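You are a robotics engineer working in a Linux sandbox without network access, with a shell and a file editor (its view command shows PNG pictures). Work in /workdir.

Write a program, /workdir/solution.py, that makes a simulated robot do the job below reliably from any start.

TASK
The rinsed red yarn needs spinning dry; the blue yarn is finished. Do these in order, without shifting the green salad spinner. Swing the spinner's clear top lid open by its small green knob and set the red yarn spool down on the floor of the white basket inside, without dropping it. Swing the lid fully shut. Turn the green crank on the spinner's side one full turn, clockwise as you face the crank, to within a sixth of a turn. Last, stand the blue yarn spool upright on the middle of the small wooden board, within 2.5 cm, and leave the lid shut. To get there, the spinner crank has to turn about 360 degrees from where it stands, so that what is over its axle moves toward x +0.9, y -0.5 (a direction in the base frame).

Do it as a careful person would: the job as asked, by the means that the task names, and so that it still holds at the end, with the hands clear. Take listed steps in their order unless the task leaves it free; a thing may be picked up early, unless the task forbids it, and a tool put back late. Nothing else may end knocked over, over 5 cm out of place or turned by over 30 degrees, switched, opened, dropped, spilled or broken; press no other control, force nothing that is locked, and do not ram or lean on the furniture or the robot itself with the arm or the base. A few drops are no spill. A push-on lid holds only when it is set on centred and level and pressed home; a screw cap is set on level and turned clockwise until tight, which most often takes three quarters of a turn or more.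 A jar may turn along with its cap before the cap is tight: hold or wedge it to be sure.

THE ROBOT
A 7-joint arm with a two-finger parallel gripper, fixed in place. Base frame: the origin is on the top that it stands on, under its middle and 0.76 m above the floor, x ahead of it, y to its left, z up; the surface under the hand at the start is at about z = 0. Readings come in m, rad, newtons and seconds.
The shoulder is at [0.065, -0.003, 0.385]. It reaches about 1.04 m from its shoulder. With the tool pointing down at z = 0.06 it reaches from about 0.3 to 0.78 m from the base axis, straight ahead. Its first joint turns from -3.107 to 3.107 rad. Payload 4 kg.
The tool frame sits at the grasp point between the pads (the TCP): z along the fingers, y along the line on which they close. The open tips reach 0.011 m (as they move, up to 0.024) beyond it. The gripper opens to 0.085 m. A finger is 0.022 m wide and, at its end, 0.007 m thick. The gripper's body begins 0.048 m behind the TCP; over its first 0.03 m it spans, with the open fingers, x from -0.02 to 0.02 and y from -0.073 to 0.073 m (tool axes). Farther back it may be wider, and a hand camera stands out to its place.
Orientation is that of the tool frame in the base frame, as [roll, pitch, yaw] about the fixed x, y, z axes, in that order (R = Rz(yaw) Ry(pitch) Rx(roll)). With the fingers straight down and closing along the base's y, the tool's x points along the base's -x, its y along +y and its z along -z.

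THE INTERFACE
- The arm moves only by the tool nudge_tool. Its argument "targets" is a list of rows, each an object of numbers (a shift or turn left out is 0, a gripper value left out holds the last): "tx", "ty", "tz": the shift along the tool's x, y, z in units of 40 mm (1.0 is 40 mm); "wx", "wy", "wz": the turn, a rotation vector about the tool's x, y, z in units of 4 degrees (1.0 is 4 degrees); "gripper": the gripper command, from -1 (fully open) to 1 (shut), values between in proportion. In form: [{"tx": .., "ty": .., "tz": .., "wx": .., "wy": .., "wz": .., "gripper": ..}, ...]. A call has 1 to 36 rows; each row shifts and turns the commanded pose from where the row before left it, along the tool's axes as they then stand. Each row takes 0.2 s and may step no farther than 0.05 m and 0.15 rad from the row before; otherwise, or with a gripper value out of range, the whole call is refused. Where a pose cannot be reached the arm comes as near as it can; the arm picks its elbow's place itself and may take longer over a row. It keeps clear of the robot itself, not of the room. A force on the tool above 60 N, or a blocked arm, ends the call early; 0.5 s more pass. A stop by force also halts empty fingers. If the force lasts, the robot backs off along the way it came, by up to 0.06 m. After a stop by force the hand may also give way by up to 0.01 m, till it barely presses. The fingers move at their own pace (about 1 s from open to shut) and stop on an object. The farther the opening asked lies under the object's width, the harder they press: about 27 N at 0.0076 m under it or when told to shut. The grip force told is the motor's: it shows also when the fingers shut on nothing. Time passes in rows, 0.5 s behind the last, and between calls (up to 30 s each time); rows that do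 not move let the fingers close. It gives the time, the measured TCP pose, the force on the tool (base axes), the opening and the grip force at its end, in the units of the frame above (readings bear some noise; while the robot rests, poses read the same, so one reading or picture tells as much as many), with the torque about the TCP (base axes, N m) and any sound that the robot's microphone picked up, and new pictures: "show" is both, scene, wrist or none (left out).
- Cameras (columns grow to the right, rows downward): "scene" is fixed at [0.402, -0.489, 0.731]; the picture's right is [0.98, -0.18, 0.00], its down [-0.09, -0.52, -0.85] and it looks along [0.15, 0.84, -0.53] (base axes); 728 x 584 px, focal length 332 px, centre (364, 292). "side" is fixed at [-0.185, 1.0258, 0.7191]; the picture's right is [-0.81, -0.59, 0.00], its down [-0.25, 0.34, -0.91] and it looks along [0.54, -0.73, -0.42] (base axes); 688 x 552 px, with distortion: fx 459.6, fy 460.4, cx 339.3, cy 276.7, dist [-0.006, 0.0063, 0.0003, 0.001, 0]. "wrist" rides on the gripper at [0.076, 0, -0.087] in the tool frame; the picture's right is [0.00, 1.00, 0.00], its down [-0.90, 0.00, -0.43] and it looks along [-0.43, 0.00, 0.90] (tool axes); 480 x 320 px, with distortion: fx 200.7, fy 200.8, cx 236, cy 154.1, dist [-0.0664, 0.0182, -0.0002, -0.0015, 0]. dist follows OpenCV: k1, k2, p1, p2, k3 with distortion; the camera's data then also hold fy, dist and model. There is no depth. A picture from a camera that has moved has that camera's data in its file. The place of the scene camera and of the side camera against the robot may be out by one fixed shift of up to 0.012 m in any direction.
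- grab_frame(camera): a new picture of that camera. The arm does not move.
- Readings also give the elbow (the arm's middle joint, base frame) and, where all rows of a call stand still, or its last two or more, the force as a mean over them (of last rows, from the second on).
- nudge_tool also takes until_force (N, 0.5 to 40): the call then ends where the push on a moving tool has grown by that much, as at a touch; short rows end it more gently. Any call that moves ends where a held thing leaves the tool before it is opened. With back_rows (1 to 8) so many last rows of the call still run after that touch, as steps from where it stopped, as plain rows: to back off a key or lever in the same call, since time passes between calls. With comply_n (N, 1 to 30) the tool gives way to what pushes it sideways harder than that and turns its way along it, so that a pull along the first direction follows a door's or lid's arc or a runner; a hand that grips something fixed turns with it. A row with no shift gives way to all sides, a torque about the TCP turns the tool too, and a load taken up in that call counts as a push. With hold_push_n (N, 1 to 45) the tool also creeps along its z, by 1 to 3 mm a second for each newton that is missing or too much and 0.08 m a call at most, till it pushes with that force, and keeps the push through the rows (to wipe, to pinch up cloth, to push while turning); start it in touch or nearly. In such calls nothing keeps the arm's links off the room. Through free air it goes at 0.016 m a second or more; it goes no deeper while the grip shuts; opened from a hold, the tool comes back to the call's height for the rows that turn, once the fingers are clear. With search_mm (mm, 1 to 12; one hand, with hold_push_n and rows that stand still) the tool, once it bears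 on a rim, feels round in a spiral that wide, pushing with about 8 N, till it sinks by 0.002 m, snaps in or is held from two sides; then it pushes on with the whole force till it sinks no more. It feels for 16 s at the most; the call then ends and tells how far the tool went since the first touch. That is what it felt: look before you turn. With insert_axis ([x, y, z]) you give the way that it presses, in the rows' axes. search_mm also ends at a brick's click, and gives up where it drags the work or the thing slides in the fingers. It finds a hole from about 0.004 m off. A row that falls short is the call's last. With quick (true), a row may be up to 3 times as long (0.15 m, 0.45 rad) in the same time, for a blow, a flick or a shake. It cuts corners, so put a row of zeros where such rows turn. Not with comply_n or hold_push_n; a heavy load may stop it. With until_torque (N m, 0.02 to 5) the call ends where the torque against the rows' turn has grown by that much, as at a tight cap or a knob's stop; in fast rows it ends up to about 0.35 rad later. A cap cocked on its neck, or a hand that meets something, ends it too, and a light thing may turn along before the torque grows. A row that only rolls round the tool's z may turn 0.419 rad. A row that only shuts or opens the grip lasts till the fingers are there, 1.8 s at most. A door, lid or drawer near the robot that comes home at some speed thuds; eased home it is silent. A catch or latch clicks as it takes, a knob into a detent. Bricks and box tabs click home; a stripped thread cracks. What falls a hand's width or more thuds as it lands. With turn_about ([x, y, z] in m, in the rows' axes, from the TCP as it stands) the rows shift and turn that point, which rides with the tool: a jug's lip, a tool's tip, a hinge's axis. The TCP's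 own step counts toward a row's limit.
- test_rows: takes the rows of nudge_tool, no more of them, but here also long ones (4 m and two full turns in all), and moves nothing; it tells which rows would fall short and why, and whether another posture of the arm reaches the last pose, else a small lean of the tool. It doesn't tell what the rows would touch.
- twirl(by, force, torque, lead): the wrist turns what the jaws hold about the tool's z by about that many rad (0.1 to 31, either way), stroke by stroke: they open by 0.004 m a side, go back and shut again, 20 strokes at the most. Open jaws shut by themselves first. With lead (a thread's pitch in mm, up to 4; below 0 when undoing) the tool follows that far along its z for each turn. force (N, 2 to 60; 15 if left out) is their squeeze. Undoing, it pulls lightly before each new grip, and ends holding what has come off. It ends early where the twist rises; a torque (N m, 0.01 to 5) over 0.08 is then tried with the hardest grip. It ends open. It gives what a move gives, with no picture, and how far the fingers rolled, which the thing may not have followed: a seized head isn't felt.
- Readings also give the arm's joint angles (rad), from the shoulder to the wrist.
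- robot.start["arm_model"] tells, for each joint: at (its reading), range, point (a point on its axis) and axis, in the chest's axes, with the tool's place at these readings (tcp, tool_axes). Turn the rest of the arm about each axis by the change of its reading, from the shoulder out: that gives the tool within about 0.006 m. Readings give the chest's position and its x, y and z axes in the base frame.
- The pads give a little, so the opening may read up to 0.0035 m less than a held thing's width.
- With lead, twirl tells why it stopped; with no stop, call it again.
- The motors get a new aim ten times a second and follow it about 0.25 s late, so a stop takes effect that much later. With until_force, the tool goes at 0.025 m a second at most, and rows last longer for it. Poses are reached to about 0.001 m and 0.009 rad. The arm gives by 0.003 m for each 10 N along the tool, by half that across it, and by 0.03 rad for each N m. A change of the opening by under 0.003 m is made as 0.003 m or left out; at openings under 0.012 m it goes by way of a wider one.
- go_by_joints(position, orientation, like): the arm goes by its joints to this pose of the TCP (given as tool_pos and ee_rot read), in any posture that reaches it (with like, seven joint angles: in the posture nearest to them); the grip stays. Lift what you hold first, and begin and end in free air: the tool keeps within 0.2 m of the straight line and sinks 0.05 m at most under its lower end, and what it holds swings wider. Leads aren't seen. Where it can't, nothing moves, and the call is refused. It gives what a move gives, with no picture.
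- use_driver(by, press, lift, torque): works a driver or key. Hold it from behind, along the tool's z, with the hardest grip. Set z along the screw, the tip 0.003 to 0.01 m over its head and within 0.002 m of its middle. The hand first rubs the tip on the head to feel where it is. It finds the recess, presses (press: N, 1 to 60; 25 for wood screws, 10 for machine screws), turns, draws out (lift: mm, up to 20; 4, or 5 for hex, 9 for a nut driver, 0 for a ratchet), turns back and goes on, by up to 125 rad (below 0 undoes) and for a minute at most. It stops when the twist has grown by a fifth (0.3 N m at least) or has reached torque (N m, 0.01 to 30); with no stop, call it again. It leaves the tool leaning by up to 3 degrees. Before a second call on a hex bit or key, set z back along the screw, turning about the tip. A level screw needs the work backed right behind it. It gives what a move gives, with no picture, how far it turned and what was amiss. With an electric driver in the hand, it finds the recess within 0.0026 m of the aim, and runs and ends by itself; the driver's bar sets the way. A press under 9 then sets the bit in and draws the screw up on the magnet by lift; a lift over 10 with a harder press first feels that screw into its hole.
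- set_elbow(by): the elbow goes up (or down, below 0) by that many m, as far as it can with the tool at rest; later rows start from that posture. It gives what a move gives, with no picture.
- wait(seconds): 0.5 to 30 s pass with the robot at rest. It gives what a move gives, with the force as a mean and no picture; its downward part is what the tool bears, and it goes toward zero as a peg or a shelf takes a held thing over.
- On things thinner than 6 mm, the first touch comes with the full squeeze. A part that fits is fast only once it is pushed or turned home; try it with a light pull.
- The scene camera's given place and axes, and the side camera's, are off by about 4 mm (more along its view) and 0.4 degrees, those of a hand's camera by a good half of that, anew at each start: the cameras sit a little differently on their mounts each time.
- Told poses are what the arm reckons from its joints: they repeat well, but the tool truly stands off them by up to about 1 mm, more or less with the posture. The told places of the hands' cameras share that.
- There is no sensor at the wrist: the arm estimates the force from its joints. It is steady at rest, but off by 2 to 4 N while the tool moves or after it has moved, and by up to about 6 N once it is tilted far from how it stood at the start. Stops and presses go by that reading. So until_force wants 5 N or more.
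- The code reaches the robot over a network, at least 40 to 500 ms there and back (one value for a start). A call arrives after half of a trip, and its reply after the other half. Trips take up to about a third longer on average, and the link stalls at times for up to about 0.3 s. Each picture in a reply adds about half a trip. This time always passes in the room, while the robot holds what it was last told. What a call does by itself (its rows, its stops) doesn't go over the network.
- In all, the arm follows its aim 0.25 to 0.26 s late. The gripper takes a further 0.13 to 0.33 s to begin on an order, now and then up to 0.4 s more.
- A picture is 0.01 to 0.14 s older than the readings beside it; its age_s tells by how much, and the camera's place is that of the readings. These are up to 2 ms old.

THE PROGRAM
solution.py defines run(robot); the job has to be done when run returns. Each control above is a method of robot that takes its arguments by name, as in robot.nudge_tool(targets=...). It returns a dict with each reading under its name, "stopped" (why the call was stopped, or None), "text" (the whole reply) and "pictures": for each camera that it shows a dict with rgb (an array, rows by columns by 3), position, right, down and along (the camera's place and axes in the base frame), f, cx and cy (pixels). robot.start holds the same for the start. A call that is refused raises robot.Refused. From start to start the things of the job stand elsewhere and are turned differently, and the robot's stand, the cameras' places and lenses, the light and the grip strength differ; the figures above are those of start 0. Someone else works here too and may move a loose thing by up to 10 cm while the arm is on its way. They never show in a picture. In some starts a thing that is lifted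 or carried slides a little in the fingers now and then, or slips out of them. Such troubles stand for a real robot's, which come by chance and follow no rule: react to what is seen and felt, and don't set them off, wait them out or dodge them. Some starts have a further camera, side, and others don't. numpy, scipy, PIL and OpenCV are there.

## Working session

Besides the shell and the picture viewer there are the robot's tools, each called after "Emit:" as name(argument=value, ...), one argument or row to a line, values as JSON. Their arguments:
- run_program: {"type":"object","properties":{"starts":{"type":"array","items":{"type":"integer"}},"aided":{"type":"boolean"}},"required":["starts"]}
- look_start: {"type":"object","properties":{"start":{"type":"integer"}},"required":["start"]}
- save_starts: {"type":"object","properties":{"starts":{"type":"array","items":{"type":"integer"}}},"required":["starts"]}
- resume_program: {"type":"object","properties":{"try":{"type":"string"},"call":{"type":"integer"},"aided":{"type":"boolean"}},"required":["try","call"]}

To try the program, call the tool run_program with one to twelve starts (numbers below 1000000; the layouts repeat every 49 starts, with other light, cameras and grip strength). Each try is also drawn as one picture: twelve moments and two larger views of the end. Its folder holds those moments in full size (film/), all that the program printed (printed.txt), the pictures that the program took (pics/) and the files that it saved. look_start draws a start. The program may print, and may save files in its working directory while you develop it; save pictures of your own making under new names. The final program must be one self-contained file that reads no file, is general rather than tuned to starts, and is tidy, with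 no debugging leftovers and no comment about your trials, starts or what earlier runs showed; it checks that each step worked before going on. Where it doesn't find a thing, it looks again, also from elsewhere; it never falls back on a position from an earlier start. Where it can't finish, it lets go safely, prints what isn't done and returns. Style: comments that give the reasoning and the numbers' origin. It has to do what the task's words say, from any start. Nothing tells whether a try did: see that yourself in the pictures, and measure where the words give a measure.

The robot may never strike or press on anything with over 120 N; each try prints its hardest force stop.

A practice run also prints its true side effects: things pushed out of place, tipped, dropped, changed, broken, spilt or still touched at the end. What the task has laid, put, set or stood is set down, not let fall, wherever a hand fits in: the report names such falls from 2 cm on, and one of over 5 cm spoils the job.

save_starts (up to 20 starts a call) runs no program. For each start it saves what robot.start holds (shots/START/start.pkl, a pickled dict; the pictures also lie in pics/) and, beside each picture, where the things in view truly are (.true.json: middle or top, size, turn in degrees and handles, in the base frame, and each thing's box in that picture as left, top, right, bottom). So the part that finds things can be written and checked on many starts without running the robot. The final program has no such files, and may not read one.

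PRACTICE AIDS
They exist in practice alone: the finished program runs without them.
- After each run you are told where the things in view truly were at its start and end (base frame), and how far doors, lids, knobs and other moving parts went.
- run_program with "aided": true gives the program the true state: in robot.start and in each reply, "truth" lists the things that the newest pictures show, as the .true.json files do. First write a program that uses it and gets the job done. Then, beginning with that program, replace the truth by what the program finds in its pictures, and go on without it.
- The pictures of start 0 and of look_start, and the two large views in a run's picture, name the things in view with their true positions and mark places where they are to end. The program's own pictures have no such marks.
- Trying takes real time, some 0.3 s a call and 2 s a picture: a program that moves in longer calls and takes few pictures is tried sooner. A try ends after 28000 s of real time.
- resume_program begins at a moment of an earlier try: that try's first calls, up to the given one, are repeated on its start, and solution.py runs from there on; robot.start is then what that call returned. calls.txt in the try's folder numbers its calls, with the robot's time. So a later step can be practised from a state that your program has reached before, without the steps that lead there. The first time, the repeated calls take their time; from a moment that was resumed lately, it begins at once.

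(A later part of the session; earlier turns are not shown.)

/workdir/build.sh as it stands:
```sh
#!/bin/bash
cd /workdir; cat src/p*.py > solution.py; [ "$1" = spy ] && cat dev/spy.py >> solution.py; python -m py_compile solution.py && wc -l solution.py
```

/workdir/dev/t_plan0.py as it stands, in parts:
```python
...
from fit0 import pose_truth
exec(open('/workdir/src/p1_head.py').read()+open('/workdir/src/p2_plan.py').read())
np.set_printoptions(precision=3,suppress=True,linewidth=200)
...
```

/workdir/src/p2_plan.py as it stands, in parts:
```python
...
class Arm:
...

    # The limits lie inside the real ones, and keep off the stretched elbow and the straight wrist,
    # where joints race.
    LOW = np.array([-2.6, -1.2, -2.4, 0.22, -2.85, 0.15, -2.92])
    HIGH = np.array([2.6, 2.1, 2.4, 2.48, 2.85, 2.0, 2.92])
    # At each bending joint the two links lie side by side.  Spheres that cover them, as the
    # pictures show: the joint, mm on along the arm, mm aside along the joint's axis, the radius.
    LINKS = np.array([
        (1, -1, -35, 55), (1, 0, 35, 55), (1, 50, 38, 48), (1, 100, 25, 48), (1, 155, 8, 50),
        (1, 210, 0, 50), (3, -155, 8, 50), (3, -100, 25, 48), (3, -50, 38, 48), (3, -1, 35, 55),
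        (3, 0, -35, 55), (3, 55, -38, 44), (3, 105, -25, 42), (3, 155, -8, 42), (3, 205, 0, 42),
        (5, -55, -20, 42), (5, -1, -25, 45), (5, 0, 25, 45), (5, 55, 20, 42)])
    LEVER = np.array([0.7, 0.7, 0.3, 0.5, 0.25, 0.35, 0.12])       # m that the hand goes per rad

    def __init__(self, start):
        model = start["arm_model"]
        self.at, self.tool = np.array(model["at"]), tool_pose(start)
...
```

```bash
cd /workdir; cat src/p3_ways.py src/p4_hand.py
```

```text
# ------------------------------------------------------------------------------ ways of the hand

# The lid falls back from under 82 degrees and has its stop at 95.
LID_OPEN, LID_STAYS = 92 * DEG, 84 * DEG
# How far back the fingers begin and end their way to knob or handle, and to a spool.
PART_BACK, SPOOL_BACK = 0.04, 0.10
ANY_ANGLE, ELBOW_SWING = (-np.pi, np.pi), (-1.5, 1.5)

# What the hand swings things by.  The fingers pass over it with 12 or 7 mm to spare on each side.
Lever = namedtuple("Lever", "name moves pose width passing")
KNOB = Lever("knob", "lid", knob_pose, 2 * KNOB_RADIUS, 0.050)
HANDLE = Lever("handle", "crank", handle_pose, 2 * HANDLE_RADIUS, 0.036)


def grasp(roll, tilt, height, depth):
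    """The tool on a cylinder along z: rolled about it and tilted about the closing line.

    The point at height on the cylinder's axis lies between the pads, depth past the TCP.
    """
    return slide(Z, height) @ turn(Z, roll) @ DOWN @ turn(Y, tilt) @ slide(Z, -depth)


def back(pose, length):
    return pose @ slide(Z, -np.asarray(length))


def above(pose, height):
    return slide(Z, height) @ pose


def best(cost, what, *bounds):
    """The cheapest free way; where a search finds only a tight one or none, it tries harder."""
    found = []
    for count, enough in ((1500, 4), (7500, 8), (40000, BLOCKED)):
        found.append(search(cost, *zip(*bounds), count))
        choice, total = min(found, key=lambda result: result[1])
        if total < enough:
            return choice
    raise NoRoom(f"the arm has no room to {what}")


class Planner:
    """Chooses grips and viewpoints.  Each plan comes with the posture in which it begins."""

    def __init__(self, world, now):
        self.world, self.arm, self.now = world, world.arm, now

    def begin(self, poses, q3):
        """Postures for a column of poses, and the cost of going there and of the elbow's swing."""
        q = self.arm.posture(poses, q3)[:, 0]
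        return q, 0.3 * norm((q - self.now) * self.arm.LEVER) + 0.3 * q3[:, 0] ** 2

    def stroke(self, lever, holds, goal):
        """Tool poses and angles that swing a lever to the goal, held at evenly spaced holds."""
        now = getattr(self.world, lever.moves)
        angles = now + (goal - now) * np.linspace(0, 1, holds.shape[-3])
        return self.world.spinner @ lever.pose(angles) @ holds, angles

    def stroke_cost(self, lever, holds, goal, q3):
        """Cost of reaching a lever, swinging it, and withdrawing from it."""
        (poses, angles), steps = self.stroke(lever, holds, goal), np.linspace(0, PART_BACK, 3)
        q, cost = self.begin(back(poses[:, :1], PART_BACK), q3)
        passing = {"opening": lever.passing, "skip": lever.name}
        return cost + self.world.way_cost(
            q, (back(poses[:, :1], steps[::-1]), passing),
            (poses, {"opening": lever.width, "skip": lever.name, lever.moves: angles}),
            (back(poses[:, -1:], steps), {**passing, lever.moves: angles[:, -1:]}))

    def with_posture(self, lever, holds, goal, q3):
        first = self.stroke(lever, holds, goal)[0][0]
        return holds, goal, self.arm.posture(back(first, PART_BACK), q3)

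    def lid(self, opening_it):
        """Holds on the knob that swing the lid, and the angle to which they do.

        The arm cannot always follow the lid through a quarter turn, so the knob may pivot between
        the pads; that loads the spinner and is kept small.
        """
        def holds(roll, first, last, height, count):
            # With the knob 0.013 past the TCP, the pads' corners stay off the lid at any tilt.
            return grasp(roll, first + (last - first) * np.linspace(0, 1, count), height, 0.013)

        def cost(q3, goal, roll, first, last, height):
            liking = (abs(last - first) + 0.2 * (first ** 2 + last ** 2)
                      + ((height + 0.006) / 0.003) ** 2 + ((goals[1] - goal) / 0.05) ** 2)
            return liking[:, 0] + self.stroke_cost(KNOB, holds(roll, first, last, height, 8), goal, q3)

        goals = (LID_STAYS + 2 * DEG, LID_OPEN) if opening_it else (0, 0)
        q3, goal, *hold = best(cost, "swing the lid", ELBOW_SWING, goals, ANY_ANGLE, (-1.8, 1.8),
                               (-1.8, 1.8), (-0.006, 0))
        return self.with_posture(KNOB, holds(*hold, 30), goal, q3)

    def steadying(self, home, end):
        """The small motion of the spinner (as from between) that the next stroke should allow.

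        It takes back what the spinner has crept from its home.  Only where the robot's own plate
        is in the way of the handle does the spinner yield, as little as will do, until it is past.
        """
        handle = np.vstack([ring(HANDLE_RADIUS, z, 8) for z in np.linspace(-HANDLE_LENGTH, 0, 6)])
        path = place(handle_pose(np.linspace(self.world.crank, end, 40)), handle).reshape(-1, 3)

        def moved(x, y, yaw):
            return home @ slide(X, x) @ slide(Y, y) @ turn(Z, yaw)

        def lack(pose):
            return np.maximum(0, 0.004 - self.arm.from_mount(place(pose, path))["plate"].min(-1))

        def cost(x, y, yaw):
            return norm(np.hstack([x, y, 0.06 * yaw])) + 10 * lack(moved(x, y, yaw)[:, 0])

        bounds = np.array([0.025, 0.025, 0.2])
        aim = moved(*search(cost, -bounds, bounds, 600)[0]) if lack(home) else home
        motion = between(self.world.spinner, aim)
        # Under 0.003 at the handle is the pictures' noise; over 0.012 is too much for one stroke.
        travel = norm(origin(twist(motion) @ shift(HANDLE_END)) - HANDLE_END)
        return motion * (travel > 0.003) * 0.012 / max(travel, 0.012)

    def crank(self, home, end):
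        """Holds on the handle for one stroke of the crank towards the end angle, and its goal.

        The handle does not spin on its pin, so the hand turns with it and then takes a new grip.
        """
        def holds(goal, roll, tilt, height, count):
            along = np.linspace(0, 1, count)
            handle = handle_pose(now + (goal - now) * along)
            return (np.linalg.inv(handle) @ twist(along[:, None] * motion) @ handle
                    @ grasp(roll, tilt, height, 0.015))

        def cost(q3, goal, roll, tilt, height):
            liking = 3 * (farthest - goal) + 0.4 * ((height + 0.02) / 0.015) ** 2
            way = holds(goal, roll, tilt, height, 5)
            return liking[:, 0] + self.stroke_cost(HANDLE, way, goal, q3)

        # Strokes of up to 60 degrees let the pictures catch an error before it drags the spinner.
        now, motion = self.world.crank, self.steadying(home, end)
        nearest, farthest = np.minimum(end, now + np.array([8, 60]) * DEG)
        q3, goal, *hold = best(cost, "turn the crank", ELBOW_SWING, (nearest, farthest), ANY_ANGLE,
                               (-2.4, 2.4), (-0.03, 0))
        return self.with_posture(HANDLE, holds(goal, *hold, 16), goal, q3)

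    def put_cost(self, name, stand, held, q3, *put):
        pose = stand.pose(held, *put)
        q, cost = self.begin(above(pose, stand.lift), q3)
        holding = {"opening": 2 * SPOOL_RADIUS, "held": held, "skip": name}
        return cost + 0.4 * (put[1] ** 2 + put[2] ** 2)[:, 0] + self.world.way_cost(
            q, (above(pose, np.linspace(stand.lift, 0.015, 5)), holding),
            (back(pose, np.linspace(0, SPOOL_BACK, 4)), {"skip": name}))

    def pick(self, name, stand):
        """The tool's pose on a spool, such that the same hold can set it upright on its stand."""
        def hold(flip, roll, tilt, height):
            # Either end of a spool that lies on its side may become its top.
            spool = self.world.things[name] @ turn(X, np.pi * (flip > 0)) @ turn(Z, roll)
            tool = grasp(0, tilt, height, 0.003)
            return spool @ tool, np.linalg.inv(tool)

        def cost(q3, flip, roll, tilt, height, *put):
            pose, held = hold(flip, roll, tilt, height)
            q, total = self.begin(back(pose, SPOOL_BACK), q3)
            total += self.world.way_cost(
                q, (back(pose, np.linspace(SPOOL_BACK, 0, 4)), {"skip": name}),
                (above(pose, np.array([0.04, 0.08])), {"skip": name}))
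            liking = 1.2 * tilt ** 2 + ((height - 0.025) / 0.012) ** 2
            return total + liking[:, 0] + self.put_cost(name, stand, held, *put)

        lying = abs(self.world.things[name][2, 2]) < 0.5
        q3, *choice = best(cost, f"carry the {name}", ELBOW_SWING, (-1, lying), ANY_ANGLE,
                           (-1.3, 1.3), (0.012, 0.032), ELBOW_SWING, ANY_ANGLE, (-1, 1), (-1, 1))
        pose, held = hold(*choice[:4])
        return pose, self.arm.posture(back(pose, SPOOL_BACK), q3), held

    def put(self, name, stand, held):
        q3, *choice = best(lambda *put: self.put_cost(name, stand, held, *put),
                           f"set the {name} down", ELBOW_SWING, ANY_ANGLE, (-1, 1), (-1, 1))
        pose = stand.pose(held, *choice)
        return pose, self.arm.posture(above(pose, stand.lift), q3)

    def look(self, mount, target, distance, best_slant, earlier, held):
        """A pose from which the wrist camera sees the target, unlike the earlier poses."""
        # The fingers fill the lower part of the picture, and a held spool its middle too.
        above_centre = (12 if held is None else 25) * DEG

        def tool(azimuth, slant, roll, reach):
            camera = (shift(target) @ turn(Z, azimuth) @ turn(Y, slant) @ turn(Z, roll) @ DOWN
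                      @ slide(Z, -reach) @ turn(X, -above_centre))
            return camera @ np.linalg.inv(mount)

        def cost(q3, azimuth, slant, roll, reach):
            pose = tool(azimuth, slant, roll, reach)
            q, total = self.begin(pose, q3)
            camera = (pose @ mount)[:, 0]
            sight = target + np.linspace(0.1, 1, 12)[:, None] * (origin(camera) - target)[:, None]
            bowl = self.world.distances(sight, self.world.lid, self.world.crank)["bowl"].min(1)
            liking = ((reach - distance) / 0.08) ** 2 + ((slant - best_slant) / 0.3) ** 2
            for other in earlier:
                # Another place gives depth, and another lean shows how the camera sits.
                apart = norm(origin(camera) - origin(other @ mount)) / distance
                lean = norm(pose[:, 0, 2, :3] - other[2, :3])
                total += 4 * np.exp(-apart ** 2 / 0.8) + 2 * np.exp(-lean ** 2 / 0.5)
            return (total + (liking + self.world.cost(q[:, None], 0.03, held=held))[:, 0]
                    + 3 * np.exp(-np.maximum(bowl, -0.02) / 0.02))

        q3, *choice = best(cost, "look", ELBOW_SWING, ANY_ANGLE, (0, 1.2), ANY_ANGLE,
                           (distance - 0.05, distance + 0.25))
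        return tool(*choice), self.arm.posture(tool(*choice), q3)


class Stand:
    """Where a spool is to stand: a point, the leeway about it, and how high the way in starts."""

    def __init__(self, point, leeway, lift):
        self.point, self.leeway, self.lift = point, leeway, lift

    def pose(self, held, roll, dx, dy):
        middle = self.point + SPOOL_HALF * Z + self.leeway * np.stack([dx, dy, 0 * dx], -1)
        return shift(middle) @ turn(Z, roll) @ np.linalg.inv(held)


# ---------------------------------------------------------------------------- moving the robot

class Hand:
    """The robot's controls in terms of tool poses."""

    ROW_UNITS = np.array([0.04] * 3 + [4 * DEG] * 3)
    ROW_KEYS = ("tx", "ty", "tz", "wx", "wy", "wz")

    def __init__(self, robot):
        self.robot = robot
        self.take(robot.start)

    def take(self, reply):
        self.reply, self.opening = reply, reply["opening"]
        self.pose, self.q = tool_pose(reply), np.array(reply["joint angles"])

    def arrived(self, goal):
        return not self.reply["stopped"] and near(self.pose, goal, 0.012, 0.08)

    def follow(self, poses, step, start=None, **options):
        """Goes through the poses in rows of at most step m; tells whether it got to their end.

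        Rows count from the robot's last aim.  In free air that is the measured pose; where a grip
        may have bent the arm, it has to be given as start.
        """
        way = [self.pose if start is None else start]
        for pose in poses:
            six = between(way[-1], pose)
            count = max(norm(six[:3]) / step, norm(six[3:]) / min(7 * step, 0.14))
            way.extend(line(way[-1], pose, 2 + int(count))[1:])
        rows = between(np.array(way[:-1]), np.array(way[1:])) / self.ROW_UNITS
        rows = [dict(zip(self.ROW_KEYS, row)) for row in rows.tolist()]
        for first in range(0, len(rows), 36):
            self.take(self.robot.nudge_tool(targets=rows[first:first + 36], **options))
            if not self.arrived(way[min(first + 36, len(rows))]):
                return False
        return True

    def grip(self, opening):
        if abs(opening - self.opening) > 0.002:
            command = float(np.clip(1 - 2 * opening / FULL_OPENING, -1, 1))
            self.take(self.robot.nudge_tool(targets=[{"gripper": command}]))

    def holds(self, width, slack=0.0035):
        """The pads give by up to 0.0035; on nothing the fingers go on to the opening asked."""
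        return width - slack < self.opening < width + 0.003

    def go(self, arm, postures, goal):
        """Goes straight in joint space through the postures, to end at the goal pose.

        Unlike rows, this decides where the elbow goes.  In pieces of 0.6 rad the tool strays
        too little from a straight line for the robot to take another way.
        """
        way = np.vstack([np.linspace(a, b, 2 + int(abs(b - a)[:6].max() / 0.6))[1:]
                         for a, b in zip(postures, postures[1:])])
        for q, pose in zip(way, [*arm.pose(way[:-1]), goal]):
            angles = Rotation.from_matrix(pose[:3, :3]).as_euler("xyz")
            try:
                self.take(self.robot.go_by_joints(position=origin(pose).tolist(),
                                                  orientation=angles.tolist(), like=q.tolist()))
            except self.robot.Refused:
                # Rows along the same way get through where the robot's own planning gives up.
                self.follow([*arm.pose(np.linspace(self.q, q, 10)[1:-1]), pose], 0.02)
            if not self.arrived(pose):
                return False
        return True

    def pictures(self, *cameras):
        return {name: self.robot.grab_frame(camera=name)["pictures"][name] for name in cameras}
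```

```bash
cd /workdir; cat src/p5_eyes.py src/p6_find.py
```

```text
# --------------------------------------------------------------------------------------- seeing

# Each colour's hue, and how far off it a pixel no longer counts, in degrees.  The table and the
# basket are nearly grey: their chroma stays under FAINT (of 255), that of the things is above.
HUES = {"green": (102, 45), "wood": (34, 24), "red": (358, 20), "blue": (218, 24)}
FAINT = 18.0


def shape(name, pose, lid, crank):
    """The convex parts of a thing, each with its colour and its corners in the base frame."""
    if name == "board":
        corner = 0.012
        middles = box(*((corner - half, half - corner) for half in BOARD_HALF), (0, BOARD_TOP))
        parts = {"board": ("wood", pose, (middles[:, None] + ring(corner, 0, 8)).reshape(-1, 3))}
    elif name == "spinner":
        parts = {
            "bowl": ("green", pose, np.vstack([ring(0.109, 0.0145), ring(0.1264, 0.106)])),
            "wall": ("white", pose, cylinder(WALL_RADIUS, 0.106, RIM_HEIGHT)),
            "hinge": ("green", pose, box((-0.03, 0.03), (0.127, 0.141), (0.201, 0.249))),
            "gear": ("green", pose, box((0.12, 0.14), (-0.024, 0.024), (0.072, 0.112))),
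            "knob": ("green", pose @ knob_pose(lid), cylinder(KNOB_RADIUS, -KNOB_LENGTH, 0)),
            "handle": ("green", pose @ handle_pose(crank),
                       cylinder(HANDLE_RADIUS, -HANDLE_LENGTH, 0))}
    else:
        flange = cylinder(SPOOL_RADIUS, SPOOL_HALF - FLANGE, SPOOL_HALF)
        yarn = cylinder(YARN_RADIUS, FLANGE - SPOOL_HALF, SPOOL_HALF - FLANGE)
        parts = {"top": ("wood", pose, flange), "foot": ("wood", pose, -flange),
                 "yarn": (name.split()[0], pose, yarn)}
    return {part: (colour, place(at, corners)) for part, (colour, at, corners) in parts.items()}


class View:
    """A picture with its camera, and the spheres of the arm as it stood."""

    BALL = box(*[(-1, 0.001, 1)] * 3) / norm(box(*[(-1, 0.001, 1)] * 3))[:, None]
    COMPASS = ring(1, 0, 8)[:, :2].T

    def __init__(self, camera, picture, spheres):
        self.camera, self.picture, self.pose = camera, picture, camera_pose(picture)
        self.arm = spheres[:, None, :3] + spheres[:, None, 3:] * self.BALL
        rgb = cv2.GaussianBlur(picture["rgb"].astype(np.float32), (0, 0), 0.6)
        hue, chroma = cv2.cvtColor(rgb, cv2.COLOR_RGB2HSV)[..., 0], np.ptp(rgb, axis=2)
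        self.strength = {
            colour: chroma * np.clip(2 - 2 * abs((hue - own + 180) % 360 - 180) / width, 0, 1)
            for colour, (own, width) in HUES.items()}
        # The basket is about twice as bright as the table, which is most of the picture's dark.
        self.strength["white"] = FAINT * (rgb.min(2) / 60).clip(0, 2)

    def project(self, points):
        picture, p = self.picture, local(self.pose, points)
        x, y = np.moveaxis(p[..., :2] / np.maximum(p[..., 2:], 0.005), -1, 0).clip(-5, 5)
        k1, k2, p1, p2, k3 = picture.get("dist", np.zeros(5))
        r2 = np.minimum(x * x + y * y, 4)           # the lens model holds only near the picture
        scale = 1 + r2 * (k1 + r2 * (k2 + r2 * k3)) + 2 * (p1 * y + p2 * x)
        return np.stack([picture["cx"] + picture["f"] * (x * scale + p2 * r2),
                         picture["cy"] + picture.get("fy", picture["f"]) * (y * scale + p1 * r2)], -1)

    def shows(self, colour, pixels):
        """From 0 to 1, how surely these pixels have the colour."""
        return np.clip(sample(self.strength[colour], pixels, 0) / FAINT - 1, 0, 1)

    def contrast(self, colour, corners):
        """The share of a part's outline that has the colour inside and not outside."""
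        pixels = self.project(corners)
        rim = np.take_along_axis(pixels, (pixels @ self.COMPASS).argmax(-2)[..., None], -2)
        middle = rim.mean(-2, keepdims=True)
        rim = np.concatenate([rim, (rim + np.roll(rim, 1, -2)) / 2], -2) - middle
        # Big parts are probed 0.015 from their outline, small ones by a third of their size.
        step = min(0.3, 0.018 / norm(corners - corners.mean(-2, keepdims=True)).max()) * rim
        return (self.shows(colour, middle + rim - step)
                * (1 - self.shows(colour, middle + rim + step))).mean(-1)

    def paint(self, parts):
        """Which of the parts each pixel should show: its number, -1 for none, -2 for the arm."""
        canvas = np.full(self.picture["rgb"].shape[:2], -1, np.float32)
        bodies = [(n, corners) for n, (_, corners) in enumerate(parts)] + [(-2, b) for b in self.arm]
        for number, corners in sorted(bodies, key=lambda b: -norm(b[1] - origin(self.pose)).max()):
            if local(self.pose, corners)[:, 2].min() > 0.005:
                hull = cv2.convexHull(self.project(corners).round().astype(np.int32))
                cv2.fillConvexPoly(canvas, hull, number)
        return canvas

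    def edges(self, parts, count, reach):
        """For each of the first parts, the edges within reach (pixels) of its free outline.

        Gives the outline's points as weights of the corners, their normals, where along each the
        edge lies, and how many points of the outline should have been seen.
        """
        canvas, found = self.paint(parts), []
        for number, (colour, corners) in enumerate(parts[:count]):
            pixels = self.project(corners)
            hull = cv2.convexHull(pixels.astype(np.float32), returnPoints=False)[:, 0]
            sides = pixels[np.roll(hull, -1)] - pixels[hull]
            ends = np.cumsum(norm(sides) + 1e-6)
            along = np.linspace(0, ends[-1], int(np.clip(ends[-1] / 3, 12, 80)), endpoint=False)
            k = np.searchsorted(ends, along)
            left = ((ends[k] - along) / (norm(sides[k]) + 1e-6))[:, None]
            own = np.eye(len(corners))
            weights = left * own[hull[k]] + (1 - left) * own[np.roll(hull, -1)[k]]
            normals = sides[k, ::-1] * [1, -1] / (norm(sides[k])[:, None] + 1e-6)

            def across(image, offsets, order):
                points = self.project(weights @ corners)[:, None] + offsets[:, None] * normals[:, None]
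                return sample(image, points, order)

            inner, outer = across(canvas, np.array([-2, 3]), 0).T
            alike = [n for n, (other, _) in enumerate(parts) if other == colour]
            free = (inner == number) & ~np.isin(outer, alike + [-2, NOWHERE]) & (colour in HUES)
            offsets = np.arange(-reach - 2, reach + 2.1, 0.5)
            f = across(self.strength.get(colour, canvas), offsets, 1)
            # The steepest fall of the colour, placed between the samples by a parabola.
            fall = f[:, 2:-6] + f[:, 3:-5] - f[:, 5:-3] - f[:, 6:-2]
            row, peak = np.arange(len(f)), fall[:, 1:-1].argmax(1) + 1
            before, top, after = (fall[row, peak + i] for i in (-1, 0, 1))
            shifted = (after - before) / np.maximum(4 * top - 2 * before - 2 * after, 1e-6)
            good = (free & (top >= np.maximum(before, after)) & (f.min(1) >= 0)
                    & (f[row, peak] > FAINT) & (f[row, peak + 8] < 0.5 * f[row, peak]))
            at = ((self.project(weights @ corners) * normals).sum(1)
                  + offsets[4] + 0.5 * (peak + shifted))
            found.append((weights[good], normals[good], at[good], free.sum()))
        return found


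NOWHERE = -3


def sample(image, pixels, order):
    return map_coordinates(image, [pixels[..., 1], pixels[..., 0]], order=order, cval=NOWHERE)


def camera_pose(picture):
    pose = shift(picture["position"])
    pose[:3, :3] = np.transpose([picture[axis] for axis in ("right", "down", "along")])
    return pose


Sighting = namedtuple("Sighting", "pose lid crank met due")


def confirmed(sighting):
    """Whether enough of the outlines has met an edge.

    Hinge and gear are often seen through the basket or against the bowl, and a spool's foot is a
    sliver, so these are not asked for.  Yarn is soft-edged and may glare.
    """
    met, due = sighting.met, sighting.due
    shares = {"bowl": 0.45, "knob": 0.5, "handle": 0.5, "board": 0.6, "top": 0.4, "yarn": 0.3}
    asked = [part for part in met if part in shares]
    return (all(met[part] >= shares[part] * due[part] - 3 for part in asked)
            and sum(met[part] for part in asked) >= max(15, 0.55 * sum(due[p] for p in asked)))


class Eyes:
    """Keeps the world's things where the pictures show them."""

    # How far a guess may be off: by shifts and turns in the thing's axes, and at lid and crank.
    UNKNOWN = np.array([0.03, 0.03, 0.03, 0, 0, 0.1, 0, 0.04])
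    FLAT = np.array([0.005, 0.005, 0, 0, 0, 0.03, 0.02, 0.04])
    UPRIGHT = np.array([0.005, 0.005, 0, 0, 0, 0, 0, 0])
    LYING = np.array([0, 0.005, 0.005, 0.1, 0, 0, 0, 0])
    IN_HAND = np.array([0.005, 0.005, 0.005, 0.1, 0.1, 0, 0, 0])
    # How far the cameras sit off their told poses, by the robot's description.
    WRIST_OFF, FIXED_OFF = np.repeat([0.0025, 0.25 * DEG], 3), np.repeat([0.01, 0.4 * DEG], 3)

    def __init__(self, world, hand):
        self.world, self.hand = world, hand
        pictures = hand.robot.start["pictures"]
        self.errors = {camera: np.zeros(6) for camera in pictures}
        self.mount = np.linalg.inv(hand.pose) @ camera_pose(pictures["wrist"])

    def views(self, pictures):
        spheres = self.world.arm.spheres(self.hand.q, self.hand.opening)
        return self.corrected([View(camera, p, spheres) for camera, p in pictures.items()])

    def corrected(self, views):
        for view in views:
            view.pose = camera_pose(view.picture) @ twist(self.errors[view.camera])
        return views

    def look(self, *cameras):
        return self.views(self.hand.pictures(*(cameras or self.errors)))

    def fit(self, name, views, guess, spread, cameras=()):
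        """Moves a thing, and the cameras named, until its outlines lie on the edges.

        The guess is its pose with the angles of lid and crank.  The sighting also tells for each
        part how many points of the outline have met an edge, of how many that should be in sight.
        """
        world, (pose, lid, crank) = self.world, guess
        others = [part for other, at in world.things.items() if other != name
                  for part in shape(other, at, world.lid, world.crank).values()]
        spread = np.concatenate([spread] + [self.WRIST_OFF if camera == "wrist" else self.FIXED_OFF
                                            for camera in cameras])

        def state(x):
            x = x * spread
            if cameras:
                self.errors.update(zip(cameras, x[8:].reshape(-1, 6)))
                self.corrected(views)
            return pose @ twist(x[:6]), lid + x[6], crank + x[7]

        def misses(x):
            parts = shape(name, *state(x)).values()
            return [[(view.project(weights @ corners) * normals).sum(1) - at
                     for (_, corners), (weights, normals, at, _) in zip(parts, found)]
                    for view, found in zip(views, edges)]

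        x = np.concatenate([np.zeros(8)] + [self.errors[camera] for camera in cameras])
        x[8:] /= spread[8:]
        for reach in (8, 4, 2.5, 2.5):
            parts = shape(name, *state(x))
            edges = [view.edges([*parts.values(), *others], len(parts), reach) for view in views]
            # Edges are good to about half a pixel; the loss lets go of those of other things.
            x = least_squares(lambda x: np.concatenate([x] + [2 * m for v in misses(x) for m in v]),
                              x, loss="cauchy", max_nfev=12).x
        met = np.sum([[(abs(miss) < 1.5).sum() for miss in view] for view in misses(x)], 0)
        due = np.sum([[part[3] for part in found] for found in edges], 0)
        return Sighting(*state(x), dict(zip(parts, met)), dict(zip(parts, due)))

    def search(self, name, views, middle, radius):
        """The likeliest pose of a thing at rest within the radius, from its colours alone."""
        world = self.world

        def pose(x, y, z, yaw, tipped):
            if "spinner" in world.things:
                return world.resting(name, x, y, yaw, tipped > 0)
            return shift(np.stack([x, y, z], -1)) @ turn(Z, yaw)

        def contrast(columns, *wanted):
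            parts = shape(name, pose(*columns)[:, 0], world.lid, world.crank)
            return np.array([[view.contrast(*parts[part]) for view in views]
                             for part in wanted or parts])

        def together(*columns):
            # The logarithm asks for each part, so that a flange alone does not make a spool.
            wanted = ("bowl", "wall") if name == "spinner" else ()
            return -np.log(0.2 + contrast(columns, *wanted).sum(1)).sum(0)

        def sharply(*columns):
            return -(contrast(columns, "bowl", "hinge", "knob", "handle") ** 2).sum((0, 1))

        # Until the spinner is found, the table may be at any height at which the arm can work.
        heights = (world.table,) * 2 if "spinner" in world.things else (-0.4, 0.5)
        low = np.array([*middle[:2] - radius, heights[0], -np.pi, -1])
        high = np.array([*middle[:2] + radius, heights[1], np.pi, 1 if "spool" in name else -1])
        choice, _ = search(together, low, high, int(40000 * radius), (0.3, 0.3, 0.3, 3, 0))
        if name == "spinner":
            # Bowl and wall give the place to within 0.06; the small parts then give the turn.
            slack = np.array([0.06, 0.06, 0.06, 7, 0])
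            choice, _ = search(sharply, np.maximum(low, choice - slack),
                               np.minimum(high, choice + slack), 20000)
        return pose(*choice[:, None])[0]

    def angles(self, views):
        """The likeliest angles of lid and crank; one that is hidden stays as it is believed."""
        world, steps = self.world, np.linspace(-1, 1, 181)
        lid, crank = (0.5 + steps / 2) * 95 * DEG, world.crank + steps * np.pi
        parts = shape("spinner", world.spinner, lid, crank)
        return [angles[(sum(view.contrast(*parts[part]) ** 2 for view in views)
                        - 0.1 * abs(angles - believed)).argmax()]
                for part, angles, believed in (("knob", lid, world.lid), ("handle", crank, world.crank))]

    def guesses(self, name, views):
        world = self.world
        if name in world.things:
            pose = world.settled(name, world.things[name])
            yield pose, world.lid, world.crank
            if name == "spinner":
                yield pose, *self.angles(views)
            yield self.search(name, views, origin(pose), 0.2), world.lid, world.crank
        yield self.search(name, views, np.zeros(3), 1.1), world.lid, world.crank

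    def accept(self, name, sighting):
        if confirmed(sighting):
            self.world.things[name] = sighting.pose
            self.world.lid, self.world.crank = sighting.lid, sighting.crank
        return confirmed(sighting)

    def find(self, name, views):
        """Brings a thing's pose up to date; tells whether the views confirm it."""
        for number, guess in enumerate(self.guesses(name, views)):
            lying = guess[0][2, 2] < 0.5
            spread = self.FLAT if "spool" not in name else self.LYING if lying else self.UPRIGHT
            sighting = self.fit(name, views, guess, spread)
            if self.accept(name, sighting):
                return True
            if number == 0 and name in self.world.things and sum(sighting.due.values()) < 15:
                break                   # its place is out of sight, so nothing says it has moved
        return False

    def calibrate(self, views):
        """Fits the spinner and, by it, how the cameras really sit; tells whether that worked."""
        world = self.world
        pose = (world.spinner if "spinner" in world.things
                else self.search("spinner", self.corrected(views), np.zeros(3), 1.1))
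        before = dict(self.errors)
        sighting = self.fit("spinner", views, (pose, 0, world.crank), self.UNKNOWN, list(before))
        if not confirmed(sighting):
            self.errors = before
        return self.accept("spinner", sighting)
```

```bash
cd /workdir; cat src/p7_job.py; cat dev/spy.py dev/overlay.py dev/sum.py dev/t_plan1.py dev/par.sh
```

```text
# -------------------------------------------------------------------------------------- the job

# The task allows 60 degrees; the pictures give the crank's angle to within a few.
CRANK_LEEWAY = 52


def need(condition, otherwise):
    if not condition:
        raise Setback(otherwise)


class Job:
    """The steps.  Each starts from what the pictures show, so that it can be tried again."""

    def __init__(self, robot):
        self.hand, self.world = Hand(robot), World(Arm(robot.start))
        self.eyes = Eyes(self.world, self.hand)
        self.loose = ["board", "red spool", "blue spool"]       # what to keep an eye on
        self.carried = self.held = None         # the spool in the hand, and its pose there
        self.taken_from = self.home = self.crank_end = None

    @property
    def plan(self):
        return Planner(self.world, self.hand.q)

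    def travel(self, pose, q):
        route = self.world.route(self.hand.q, q, opening=self.hand.opening, held=self.held)
        self.moved(self.hand.go(self.world.arm, route, pose))

    def moved(self, arrived):
        """Checks a motion: that a carried spool is still there, and that the arm got through."""
        if self.carried and not self.hand.holds(2 * SPOOL_RADIUS, 0.008):
            name = self.release()
            raise Setback(f"the {name} has slipped out of the fingers")
        need(arrived, f"the arm stopped short ({self.hand.reply['stopped'] or 'out of reach'})")

    def release(self):
        name, self.world.things[self.carried] = self.carried, self.hand.pose @ self.held
        self.carried = self.held = None
        self.hand.grip(FULL_OPENING)
        return name

    # Looking.

    def see(self, *names):
        """Updates all things from new pictures; tells whether those named are confirmed."""
        views, world = self.eyes.look(), self.world
        if self.carried:
            guess = self.hand.pose @ self.held, world.lid, world.crank
            sighting = self.eyes.fit(self.carried, views, guess, Eyes.IN_HAND)
            if confirmed(sighting):
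                self.held = np.linalg.inv(self.hand.pose) @ sighting.pose
            world.things[self.carried] = self.hand.pose @ self.held
        seen = [name for name in ["spinner", *self.loose]
                if name != self.carried and self.eyes.find(name, views)]
        world.things.pop(self.carried, None)
        return set(names) <= set(seen)

    def viewpoints(self, name, distance, count):
        """Takes the wrist camera to so many different views of a thing, pausing at each."""
        # The spinner's height shows only from well aside; a spool in it only from above.
        lift, slant = (LID_TOP, 50 * DEG) if name == "spinner" else (0, 25 * DEG)
        target, earlier = origin(self.world.things[name]) + lift * Z, []
        for _ in range(count):
            pose, q = self.plan.look(self.eyes.mount, target, distance, slant, earlier, self.held)
            self.travel(pose, q)
            earlier.append(pose)
            yield

    def lookouts(self):
        """Takes the wrist camera high over the middle and both sides of the table."""
        if "spinner" not in self.world.things:
            rise = max(0, 0.62 - origin(self.hand.pose)[2])
            self.moved(self.hand.follow([above(self.hand.pose, rise)], 0.02))
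        for azimuth in (0, 0.8, -0.8):
            q = np.array([azimuth, 0, 0, 0.9, 0, 1.7, 0])
            self.travel(self.world.arm.pose(q), q)
            yield

    def inspect(self, name):
        """Finds a thing from close by: where it was last, else from all over the table."""
        def close_by():
            return name in self.world.things and any(
                self.see(name) for _ in self.viewpoints(name, 0.3, 2))

        around = self.viewpoints("spinner", 0.5, 2)
        need(close_by() or any(self.see(name) and close_by()
                               for _ in itertools.chain(self.lookouts(), around)),
             f"the {name} is nowhere to be seen")

    def check(self, *names):
        """Makes sure of where things are: from here if they show, else from close by."""
        if not self.see(*names):
            self.inspect(*names)

    def survey(self):
        """Finds the things, and calibrates the cameras by the spinner, seen from four sides."""
        eyes, views = self.eyes, self.eyes.look()
        self.world.things.pop("spinner", None)
        if not eyes.calibrate(views):
            need(any(eyes.calibrate(views := views + eyes.look("wrist")) for _ in self.lookouts()),
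                 "the spinner is nowhere to be seen")
        for name in self.loose:
            eyes.find(name, views)
        for _ in self.viewpoints("spinner", 0.3, 4):
            views += eyes.look()
            need(eyes.calibrate(views), "the views of the spinner do not agree")
        self.home, self.crank_end = self.world.spinner, self.world.crank + 360 * DEG
        for name in self.loose:
            if not eyes.find(name, views):
                self.inspect(name)

    # Lid and crank.

    def swing(self, lever, choose):
        """One stroke: grips the lever as choose() plans, swings it and withdraws."""
        hand = self.hand
        hand.grip(min(hand.opening, lever.passing))
        for _ in range(4):
            holds, goal, q = choose()
            self.travel(back(self.plan.stroke(lever, holds, goal)[0][0], PART_BACK), q)
            hand.grip(lever.passing)
            self.check("spinner")
            poses, _ = self.plan.stroke(lever, holds, goal)
            if near(hand.pose, back(poses[0], PART_BACK), 0.015, 0.12):
                break
        else:
            raise Setback(f"the {lever.name} does not stay in one place")
        try:
            self.moved(hand.follow([back(poses[0], PART_BACK), poses[0]], 0.01))
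            hand.grip(lever.width - 0.008)
            need(hand.holds(lever.width), f"the fingers have missed the {lever.name}")
            # The last steps are ever shorter, to ease the lid home.
            ease = line(poses[-2], poses[-1], 17)[[8, 12, 14, 15, 16]]
            self.moved(hand.follow([*poses[1:-1], *ease], 0.015, poses[0]))
            setattr(self.world, lever.moves, goal)
        finally:
            hand.grip(lever.passing)
            hand.follow([back(hand.pose, PART_BACK)], 0.015)

    def swing_lid(self, opening_it):
        def there():
            return self.world.lid > LID_STAYS if opening_it else self.world.lid < 3 * DEG

        if not there():
            self.swing(KNOB, lambda: self.plan.lid(opening_it))
        self.check("spinner")
        need(there(), f"the lid stands at {self.world.lid / DEG:.0f} degrees")

    def turn_crank(self):
        def choose():
            # The hand never moves the spinner this far, so someone else has given it a new place.
            if not near(self.home, self.world.spinner, 0.03, 0.25):
                self.home = self.world.spinner
            return self.plan.crank(self.home, self.crank_end)

        def left():
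            return (self.crank_end - self.world.crank) / DEG

        for _ in range(30):
            if left() < 10:
                break
            try:
                self.swing(HANDLE, choose)
            except NoRoom:
                if left() > CRANK_LEEWAY:
                    raise
                break
        self.check("spinner")
        need(abs(left()) < CRANK_LEEWAY, f"the crank has {left():.0f} degrees to go")

    # Spools.

    def pick(self, name, stand):
        hand, things = self.hand, self.world.things
        hand.grip(FULL_OPENING)
        for _ in range(4):
            pose, q, held = self.plan.pick(name, stand())
            grip = np.linalg.inv(things[name]) @ pose
            self.travel(back(pose, SPOOL_BACK), q)
            self.check(name)
            pose = things[name] @ grip
            if near(hand.pose, back(pose, SPOOL_BACK), 0.015, 0.12):
                break
        else:
            raise Setback(f"the {name} does not stay in one place")
        if hand.follow([back(pose, SPOOL_BACK), pose], 0.01, until_force=12):
            hand.grip(0)
        if not hand.holds(2 * SPOOL_RADIUS, 0.008):
            hand.grip(FULL_OPENING)
            hand.follow([back(hand.pose, SPOOL_BACK)], 0.015)
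            raise Setback(f"the fingers have missed the {name}")
        self.carried, self.held = name, held
        self.taken_from = origin(self.world.settled(name, shift(origin(things.pop(name))))) - SPOOL_HALF * Z
        self.moved(hand.follow([above(pose, 0.08)], 0.012))

    def put(self, stand, *landmarks):
        """Sets the carried spool down, after a look at the stand and at how the spool hangs."""
        hand = self.hand
        for _ in range(4):
            pose, q = self.plan.put(self.carried, stand(), self.held)
            spot = shift(-stand().point) @ pose @ self.held
            self.travel(above(pose, stand().lift), q)
            self.check(*landmarks)
            pose = shift(stand().point) @ spot @ np.linalg.inv(self.held)
            if near(hand.pose, above(pose, stand().lift), 0.015, 0.12):
                break
        else:
            raise Setback("the place for the spool does not stay put")
        self.moved(hand.follow([above(pose, stand().lift), above(pose, 0.03)], 0.012))
        # The reading of the force wanders by up to 4 N, so an early stop is tested by a firmer push.
        for force in (7, 10):
            hand.follow([above(pose, -0.012)], 0.002, until_force=force)
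            self.moved(True)
            if origin(hand.pose)[2] < origin(pose)[2] + 0.004:
                break
        self.release()
        self.moved(hand.follow([back(hand.pose, SPOOL_BACK)], 0.015))

    def off_stand(self, name, stand):
        """How far a spool's middle is from where it belongs, sideways and in height."""
        miss = origin(self.world.things[name]) - stand.point - SPOOL_HALF * Z
        return norm(miss[:2]), abs(miss[2])

    def load_red(self):
        def basket():
            return Stand(origin(self.world.spinner) + BASKET_FLOOR * Z, 0.025, 0.15)

        def inside():
            aside, height = self.off_stand("red spool", basket())
            return aside < BASKET_RADIUS and height < 0.03

        if self.world.lid < LID_STAYS:
            self.let_go()
            self.swing_lid(True)
        if not self.carried:
            self.inspect("red spool")
            if not inside():
                self.pick("red spool", basket)
        if self.carried:
            self.put(basket, "spinner")
            self.check("red spool")
        need(inside(), "the red spool is not in the basket")
        self.loose.remove("red spool")

    def stand_blue(self):
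        def board():
            return Stand(origin(self.world.things["board"]) + BOARD_TOP * Z, 0, 0.08)

        def standing():
            self.inspect("blue spool")
            aside, height = self.off_stand("blue spool", board())
            return aside < 0.015 and height < 0.007

        if not self.carried:
            if standing():
                return
            self.pick("blue spool", board)
        self.put(board, "board")
        need(standing(), "the blue spool does not stand on the middle of the board")

    def let_go(self):
        """Stands a carried spool back where it was taken; failing that, lowers it where it is."""
        if self.carried:
            try:
                self.put(lambda: Stand(self.taken_from, 0.02, 0.08))
            except Setback:
                if self.carried:
                    self.hand.follow([above(self.hand.pose, -0.6)], 0.005, until_force=8)
                    self.release()
                    self.hand.follow([back(self.hand.pose, SPOOL_BACK)], 0.015)


def run(robot):
    job = Job(robot)
    steps = [("find the things", job.survey),
             ("open the lid", lambda: job.swing_lid(True)),
             ("set the red spool into the basket", job.load_red),
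             ("shut the lid", lambda: job.swing_lid(False)),
             ("turn the crank", job.turn_crank),
             ("stand the blue spool on the board", job.stand_blue)]
    for number, (what, step) in enumerate(steps):
        for _ in range(5):
            try:
                step()
                break
            except (Setback, robot.Refused) as why:
                print(f"Trying to {what}: {why}.")
        else:
            job.let_go()
            print("Not done: " + "; ".join(what for what, _ in steps[number:]) + ".")
            return
    print("All done.")


import pickle, time
np.set_printoptions(precision=4,suppress=True,linewidth=200)
LOG=[None]
def log(*a): print(*a,file=LOG[0],flush=True)
class Spy:
    def __init__(s,robot):
        s.r=robot; s.start=robot.start; s.Refused=robot.Refused; s.n=0; s.arm=Arm(robot.start); s.shots=[]; s.tag='start'; LOG[0]=open('log.txt','w')
        s.note(robot.start,'start',{})
    def note(s,d,name,k):
        if 'tool_pos' not in d: d={**s.last,**d,'text':''}
        s.last={a:b for a,b in d.items() if a!='pictures'}
        q=np.array(d['joint angles']); want=None
        if 'like' in k: want=np.array(k['like'])
        if 'targets' in k and len(k['targets'])>1 and not d['stopped']:
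            T=s.T; P=[]
            for r in k['targets']: T=T@twist(np.array([r.get(a,0) for a in Hand.ROW_KEYS])*Hand.ROW_UNITS); P.append(T)
            want=s.arm.follow(s.q,np.array(P))[-1]
        el=lambda q:place(s.arm.moves(q)[2],s.arm.points[3:4])[0]
        e=0 if want is None else norm(el(want)-el(q)); s.q=q; s.T=tool_pose(d)
        extra=[l for l in d['text'].split('\n') if l and l.split(':')[0] not in ('t','tool_pos','ee_rot','ft_force','wrist_torque','opening','finger_force','joint angles','elbow','chest position','chest axes','mean force') and not l.startswith('joints allow')]
        fr=sys._getframe(); st=[]
        while fr:
            if type(fr.f_locals.get('self')).__name__=='Job': st.append(fr.f_code.co_name)
            fr=fr.f_back
        s.tag='/'.join(x for x in st[::-1] if '<' not in x)
        if name!='grab_frame': log(s.n,s.tag,name[:5],len(k.get('targets',[])),'t',d['t'],d['tool_pos'],'F',d['ft_force'],'op',d['opening'],d['finger_force'],'q',d['joint angles'],'elb %.3f'%e,d['stopped'] or '',extra or '')
        if d.get('pictures'): s.shots.append((s.n,s.tag,{**d,'pictures':{c:{a:b for a,b in p.items() if a!='rgb'} for c,p in d['pictures'].items()}}))
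    def __getattr__(s,name):
        f=getattr(s.r,name)
        def call(**k):
            try: d=f(**k)
            except s.Refused as e: log('REFUSED',name,e); raise
            s.n+=1; s.note(d,name,k); return d
        return call
import sys
_fit=Eyes.fit
def fit(self,name,views,guess,spread,cameras=()):
    r=_fit(self,name,views,guess,spread,cameras); b=between(guess[0],r.pose)
    log('   fit',name,'OK' if confirmed(r) else 'NO',len(views),origin(r.pose),'yaw %.1f tilt %.0f'%(np.arctan2(r.pose[1,0],r.pose[0,0])/DEG,np.arccos(min(1,abs(r.pose[2,2])))/DEG),'d %.1f'%(1000*norm(b[:3])),
        'lid %.1f crank %.1f'%(r.lid/DEG,r.crank/DEG) if name=='spinner' else '',' '.join('%s %d/%d'%(k[:2],r.met[k],r.due[k]) for k in r.met if k!='wall'),{k:(v*np.r_[[1000]*3,[1/DEG]*3]).round(1) for k,v in self.errors.items()} if cameras else '')
    return r
Eyes.fit=fit
_run=run
def run(robot):
    robot=Spy(robot); t0=time.process_time()
    try: _run(robot)
    finally:
        pickle.dump(robot.shots,open('shots.pkl','wb')); log('cpu',time.process_time()-t0)
from t_cal import *
run=sys.argv[1]; L=shots(run); w,e,r=mk(L[0][2],['scene','wrist','side']); G=groups(L[:16],e,['scene','wrist','side']); V=[]
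for g in G[:5]: V+=g; e.calibrate(V)
out=[]
for n in map(int,sys.argv[2:]):
    for m,t,rep in L:
        if n<=m<n+3 and 'wrist' not in rep['pictures']:
            e.hand.take(rep); v=e.views(rep['pictures'])[0]; S=w.arm.spheres(e.hand.q,e.hand.opening)
            im=cv2.resize(v.picture['rgb'],None,fx=2,fy=2,interpolation=cv2.INTER_CUBIC)
            k=len(S)-len(hand_spheres(.05)); S=np.vstack([S[:k],S[k:][S[k:,3]>.04]]); P=v.project(S[:,:3]); z=local(v.pose,S[:,:3])
            for p,s,zz in zip(P,S,z): cv2.circle(im,tuple((p*2+.5).astype(int)),int(2*v.picture['f']*s[3]/zz[2]),(255,0,0),1)
            for p in v.project(place(w.spinner@swing(HINGE,92*DEG),ring(.128,.246,40))): cv2.circle(im,tuple((p*2+.5).astype(int)),2,(0,0,255),-1)
            c=(P.mean(0)*2).astype(int); x0=int(np.clip(c[0]-330,0,im.shape[1]-660)); y0=int(np.clip(c[1]-230,0,im.shape[0]-520)); out.append(im[y0:y0+520,x0:x0+660])
Image.fromarray(np.vstack([np.hstack(out[i:i+2]) for i in range(0,len(out),2)])).save('/tmp/ov.png')
import sys,glob,re
for d in sorted(sum([glob.glob(f'/workdir/runs/{a}_*') for a in sys.argv[1:]],[])):
    L=open(d+'/log.txt').read().split('\n')
    sp=[l for l in L if l.startswith('   fit spinner OK')]
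    cal=[l for l in sp if 'scene' in l]
    f=lambda l:re.search(r'\[.*?\] yaw \S+',l).group(0)
    F=max(max(abs(float(x)) for x in m.split(',')) for m in re.findall(r' F \[(.*?)\]','\n'.join(L)))
    print(d.split('/')[-1],f(cal[-1]),'->',f(sp[-1]),'NO:',{n:sum(l.startswith(f'   fit {n} NO') for l in L) for n in ('spinner','board','red spool','blue spool')},'maxF',F,'refused',sum('REFUSED' in l for l in L),'elb',max(re.findall(r'elb (\S+)','\n'.join(L))),'lookouts',sum('lookouts' in l for l in L),L[-2][:8])
from lib import *
import lib
_best=best; last=[0]; _search=search; seen=[]
def search(*a,**k):
    r=_search(*a,**k); seen.append(r); return r
def best(*a):
    seen.clear()
    try: return _best(*a)
    finally: last[0]=min(seen,key=lambda r:r[1])
lib.search=search; lib.best=best
def dg(v): return np.round(np.array(v)/DEG).astype(int)
def test(s,d,w,parts):
    T=tool_of(d); mount=np.linalg.inv(T)@cam_of(d['pictures']['wrist']); out=[]; t0=time.time(); Q=[np.array(d['joint angles'])]
    pl=lambda:Planner(w,Q[0])
    def go(P,q,then=(),**k):
        e=between(P,w.arm.pose(q)); assert norm(e[:3])<.003 and norm(e[3:])<.02,e
        r=w.route(Q[0],q,**k); Q[0]=q
        for leg in then: Q[0]=w.arm.follow(Q[0],leg)[-1]
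        return len(r)-1
    def attempt(f):
        try: f()
        except Setback as e: out.append('!!!! %s %s %.0f'%(e,last[0][0],last[0][1]))
    def looks():
        e=[]
        for i in range(4):
            P,q=pl().look(mount,origin(w.spinner)+LID_TOP*Z,.3,50*DEG,e,None); e.append(P); out.append('L%.1f/%d'%(last[0][1],go(P,q)))
    def stroke(lever,holds,goal,q):
        st,_=pl().stroke(lever,holds,goal)
        n=go(back(st[0],PART_BACK),q,[st,back(st[-1:],PART_BACK)],opening=lever.passing); setattr(w,lever.moves,goal); return n
    def lid(op):
        p=pl().lid(op); c=last[0]; out.append('lid%s %.1f/%d'%(dg(c[0][:5]),c[1],stroke(KNOB,*p)))
    def carry(name,stand):
        go(*pl().look(mount,origin(w.things[name]),.3,25*DEG,[],None))
        P,q,held=pl().pick(name,stand); c=last[0]; n=go(back(P,SPOOL_BACK),q,[P[None],above(P[None],.08)]); del w.things[name]
        P,q=pl().put(name,stand,held); n2=go(above(P,stand.lift),q,[above(P,np.linspace(stand.lift,0,5)),back(P[None],.1)],held=held,opening=.06); w.things[name]=P@held
        out.append('%s q3 %d tilt %d %.1f/%d/%d'%(name[:3],dg(c[0][0]),dg(c[0][3]),c[1],n,n2))
    def crank():
        o=[]; home=w.spinner
        try:
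          while w.crank<2*np.pi-10*DEG and len(o)<30:
            y=pl().steadying(home,2*np.pi); p=pl().crank(home,2*np.pi); c=last[0]; n=stroke(HANDLE,*p); w.things['spinner']=w.spinner@twist(y); o.append('%d(%d,%.1f/%d)%s'%(dg(p[1]),dg(c[0][3]),c[1],n,(y*[1e3,1e3,0,0,0,1/DEG])[[0,1,5]].round(1) if y.any() else ''))
        finally: out.append('\n     crank '+' '.join(o))
    if 'l' in parts: attempt(looks)
    if 'k' in parts: attempt(lambda:lid(True))
    w.lid=max(w.lid,86*DEG)
    if 's' in parts: attempt(lambda:carry('red spool',Stand(origin(w.spinner)+BASKET_FLOOR*Z,.025,.15)))
    w.things.pop('red spool',0)
    if 'k' in parts: attempt(lambda:lid(False))
    w.lid=0.
    if 'c' in parts: attempt(crank)
    if 's' in parts: attempt(lambda:carry('blue spool',Stand(origin(w.things['board'])+BOARD_TOP*Z,0,.08)))
    print(s,'%.0fs'%(time.time()-t0),' '.join(out),flush=True)
if __name__=='__main__':
    for s in map(int,sys.argv[2:]): test(s,*world_of(s),sys.argv[1])
#!/bin/bash
# par.sh script args... : runs over starts 0..35 on two cores
python "$@" $(seq 0 17) > /tmp/a.txt 2>&1 &
python "$@" $(seq 18 35) > /tmp/b.txt 2>&1
wait; cat /tmp/a.txt /tmp/b.txt
```

```bash
cd /workdir; python - <<'E'
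import re
p='src/p2_plan.py'; s=open(p).read()
old=s[s.index("        (1, -1, -35, 55)"):s.index("    LEVER")]
new='''        (1, -1, 35, 55), (1, 0, -35, 55), (1, 50, -38, 48), (1, 100, -25, 48), (1, 155, -8, 50),
        (1, 210, 0, 50), (3, -155, -8, 50), (3, -100, -25, 48), (3, -50, -38, 48), (3, -1, -35, 55),
        (3, 0, 35, 55), (3, 55, 38, 44), (3, 105, 25, 42), (3, 155, 8, 42), (3, 205, 0, 42),
        (5, -55, 20, 42), (5, -1, 25, 45), (5, 0, -25, 45), (5, 55, -20, 42)])
'''
open(p,'w').write(s.replace(old,new))
E
./build.sh spy; cat dev/lib.py | head -40; cd dev; python overlay.py 016_start32 106 50
```

```text
1379 solution.py
import sys,time,glob; sys.path.insert(0,'/workdir'); sys.path.insert(0,'/workdir/dev')
from common import load,proj
from fit0 import pose_truth
for f in sorted(glob.glob('/workdir/src/p*.py')): exec(compile(open(f).read(),f,'exec'))
np.set_printoptions(precision=3,suppress=True,linewidth=200)
def tool_of(d):
    T=shift(d['tool_pos']); T[:3,:3]=Rotation.from_euler('xyz',d['ee_rot']).as_matrix(); return T
def cam_of(c):
    T=shift(c['position']); T[:3,:3]=np.array([c['right'],c['down'],c['along']]).T; return T
def world_of(s):
    d,th=load(s); w=World(Arm(d)); p=pose_truth(th); w.things['spinner']=shift(p[:3])@turn(Z,p[3])
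    sp=[t for t in th if t['name']=='yarn spool']
    def redness(t):
        r=0
        for c in d['pictures'].values():
            u=proj(c,t['centre'])[0].astype(int)
            if 0<=u[0]<c['rgb'].shape[1] and 0<=u[1]<c['rgb'].shape[0]: px=c['rgb'][u[1],u[0]].astype(float); r+=px[0]-px[1]
        return r
    sp.sort(key=redness); w.things['blue spool']=shift(sp[0]['centre']); w.things['red spool']=shift(sp[1]['centre'])
    b=[t for t in th if t['name']=='breakfast board'][0]; w.things['board']=shift(np.r_[b['centre'][:2],w.table])@turn(Z,(b['yaw']+90)*DEG)
    return d,w
```

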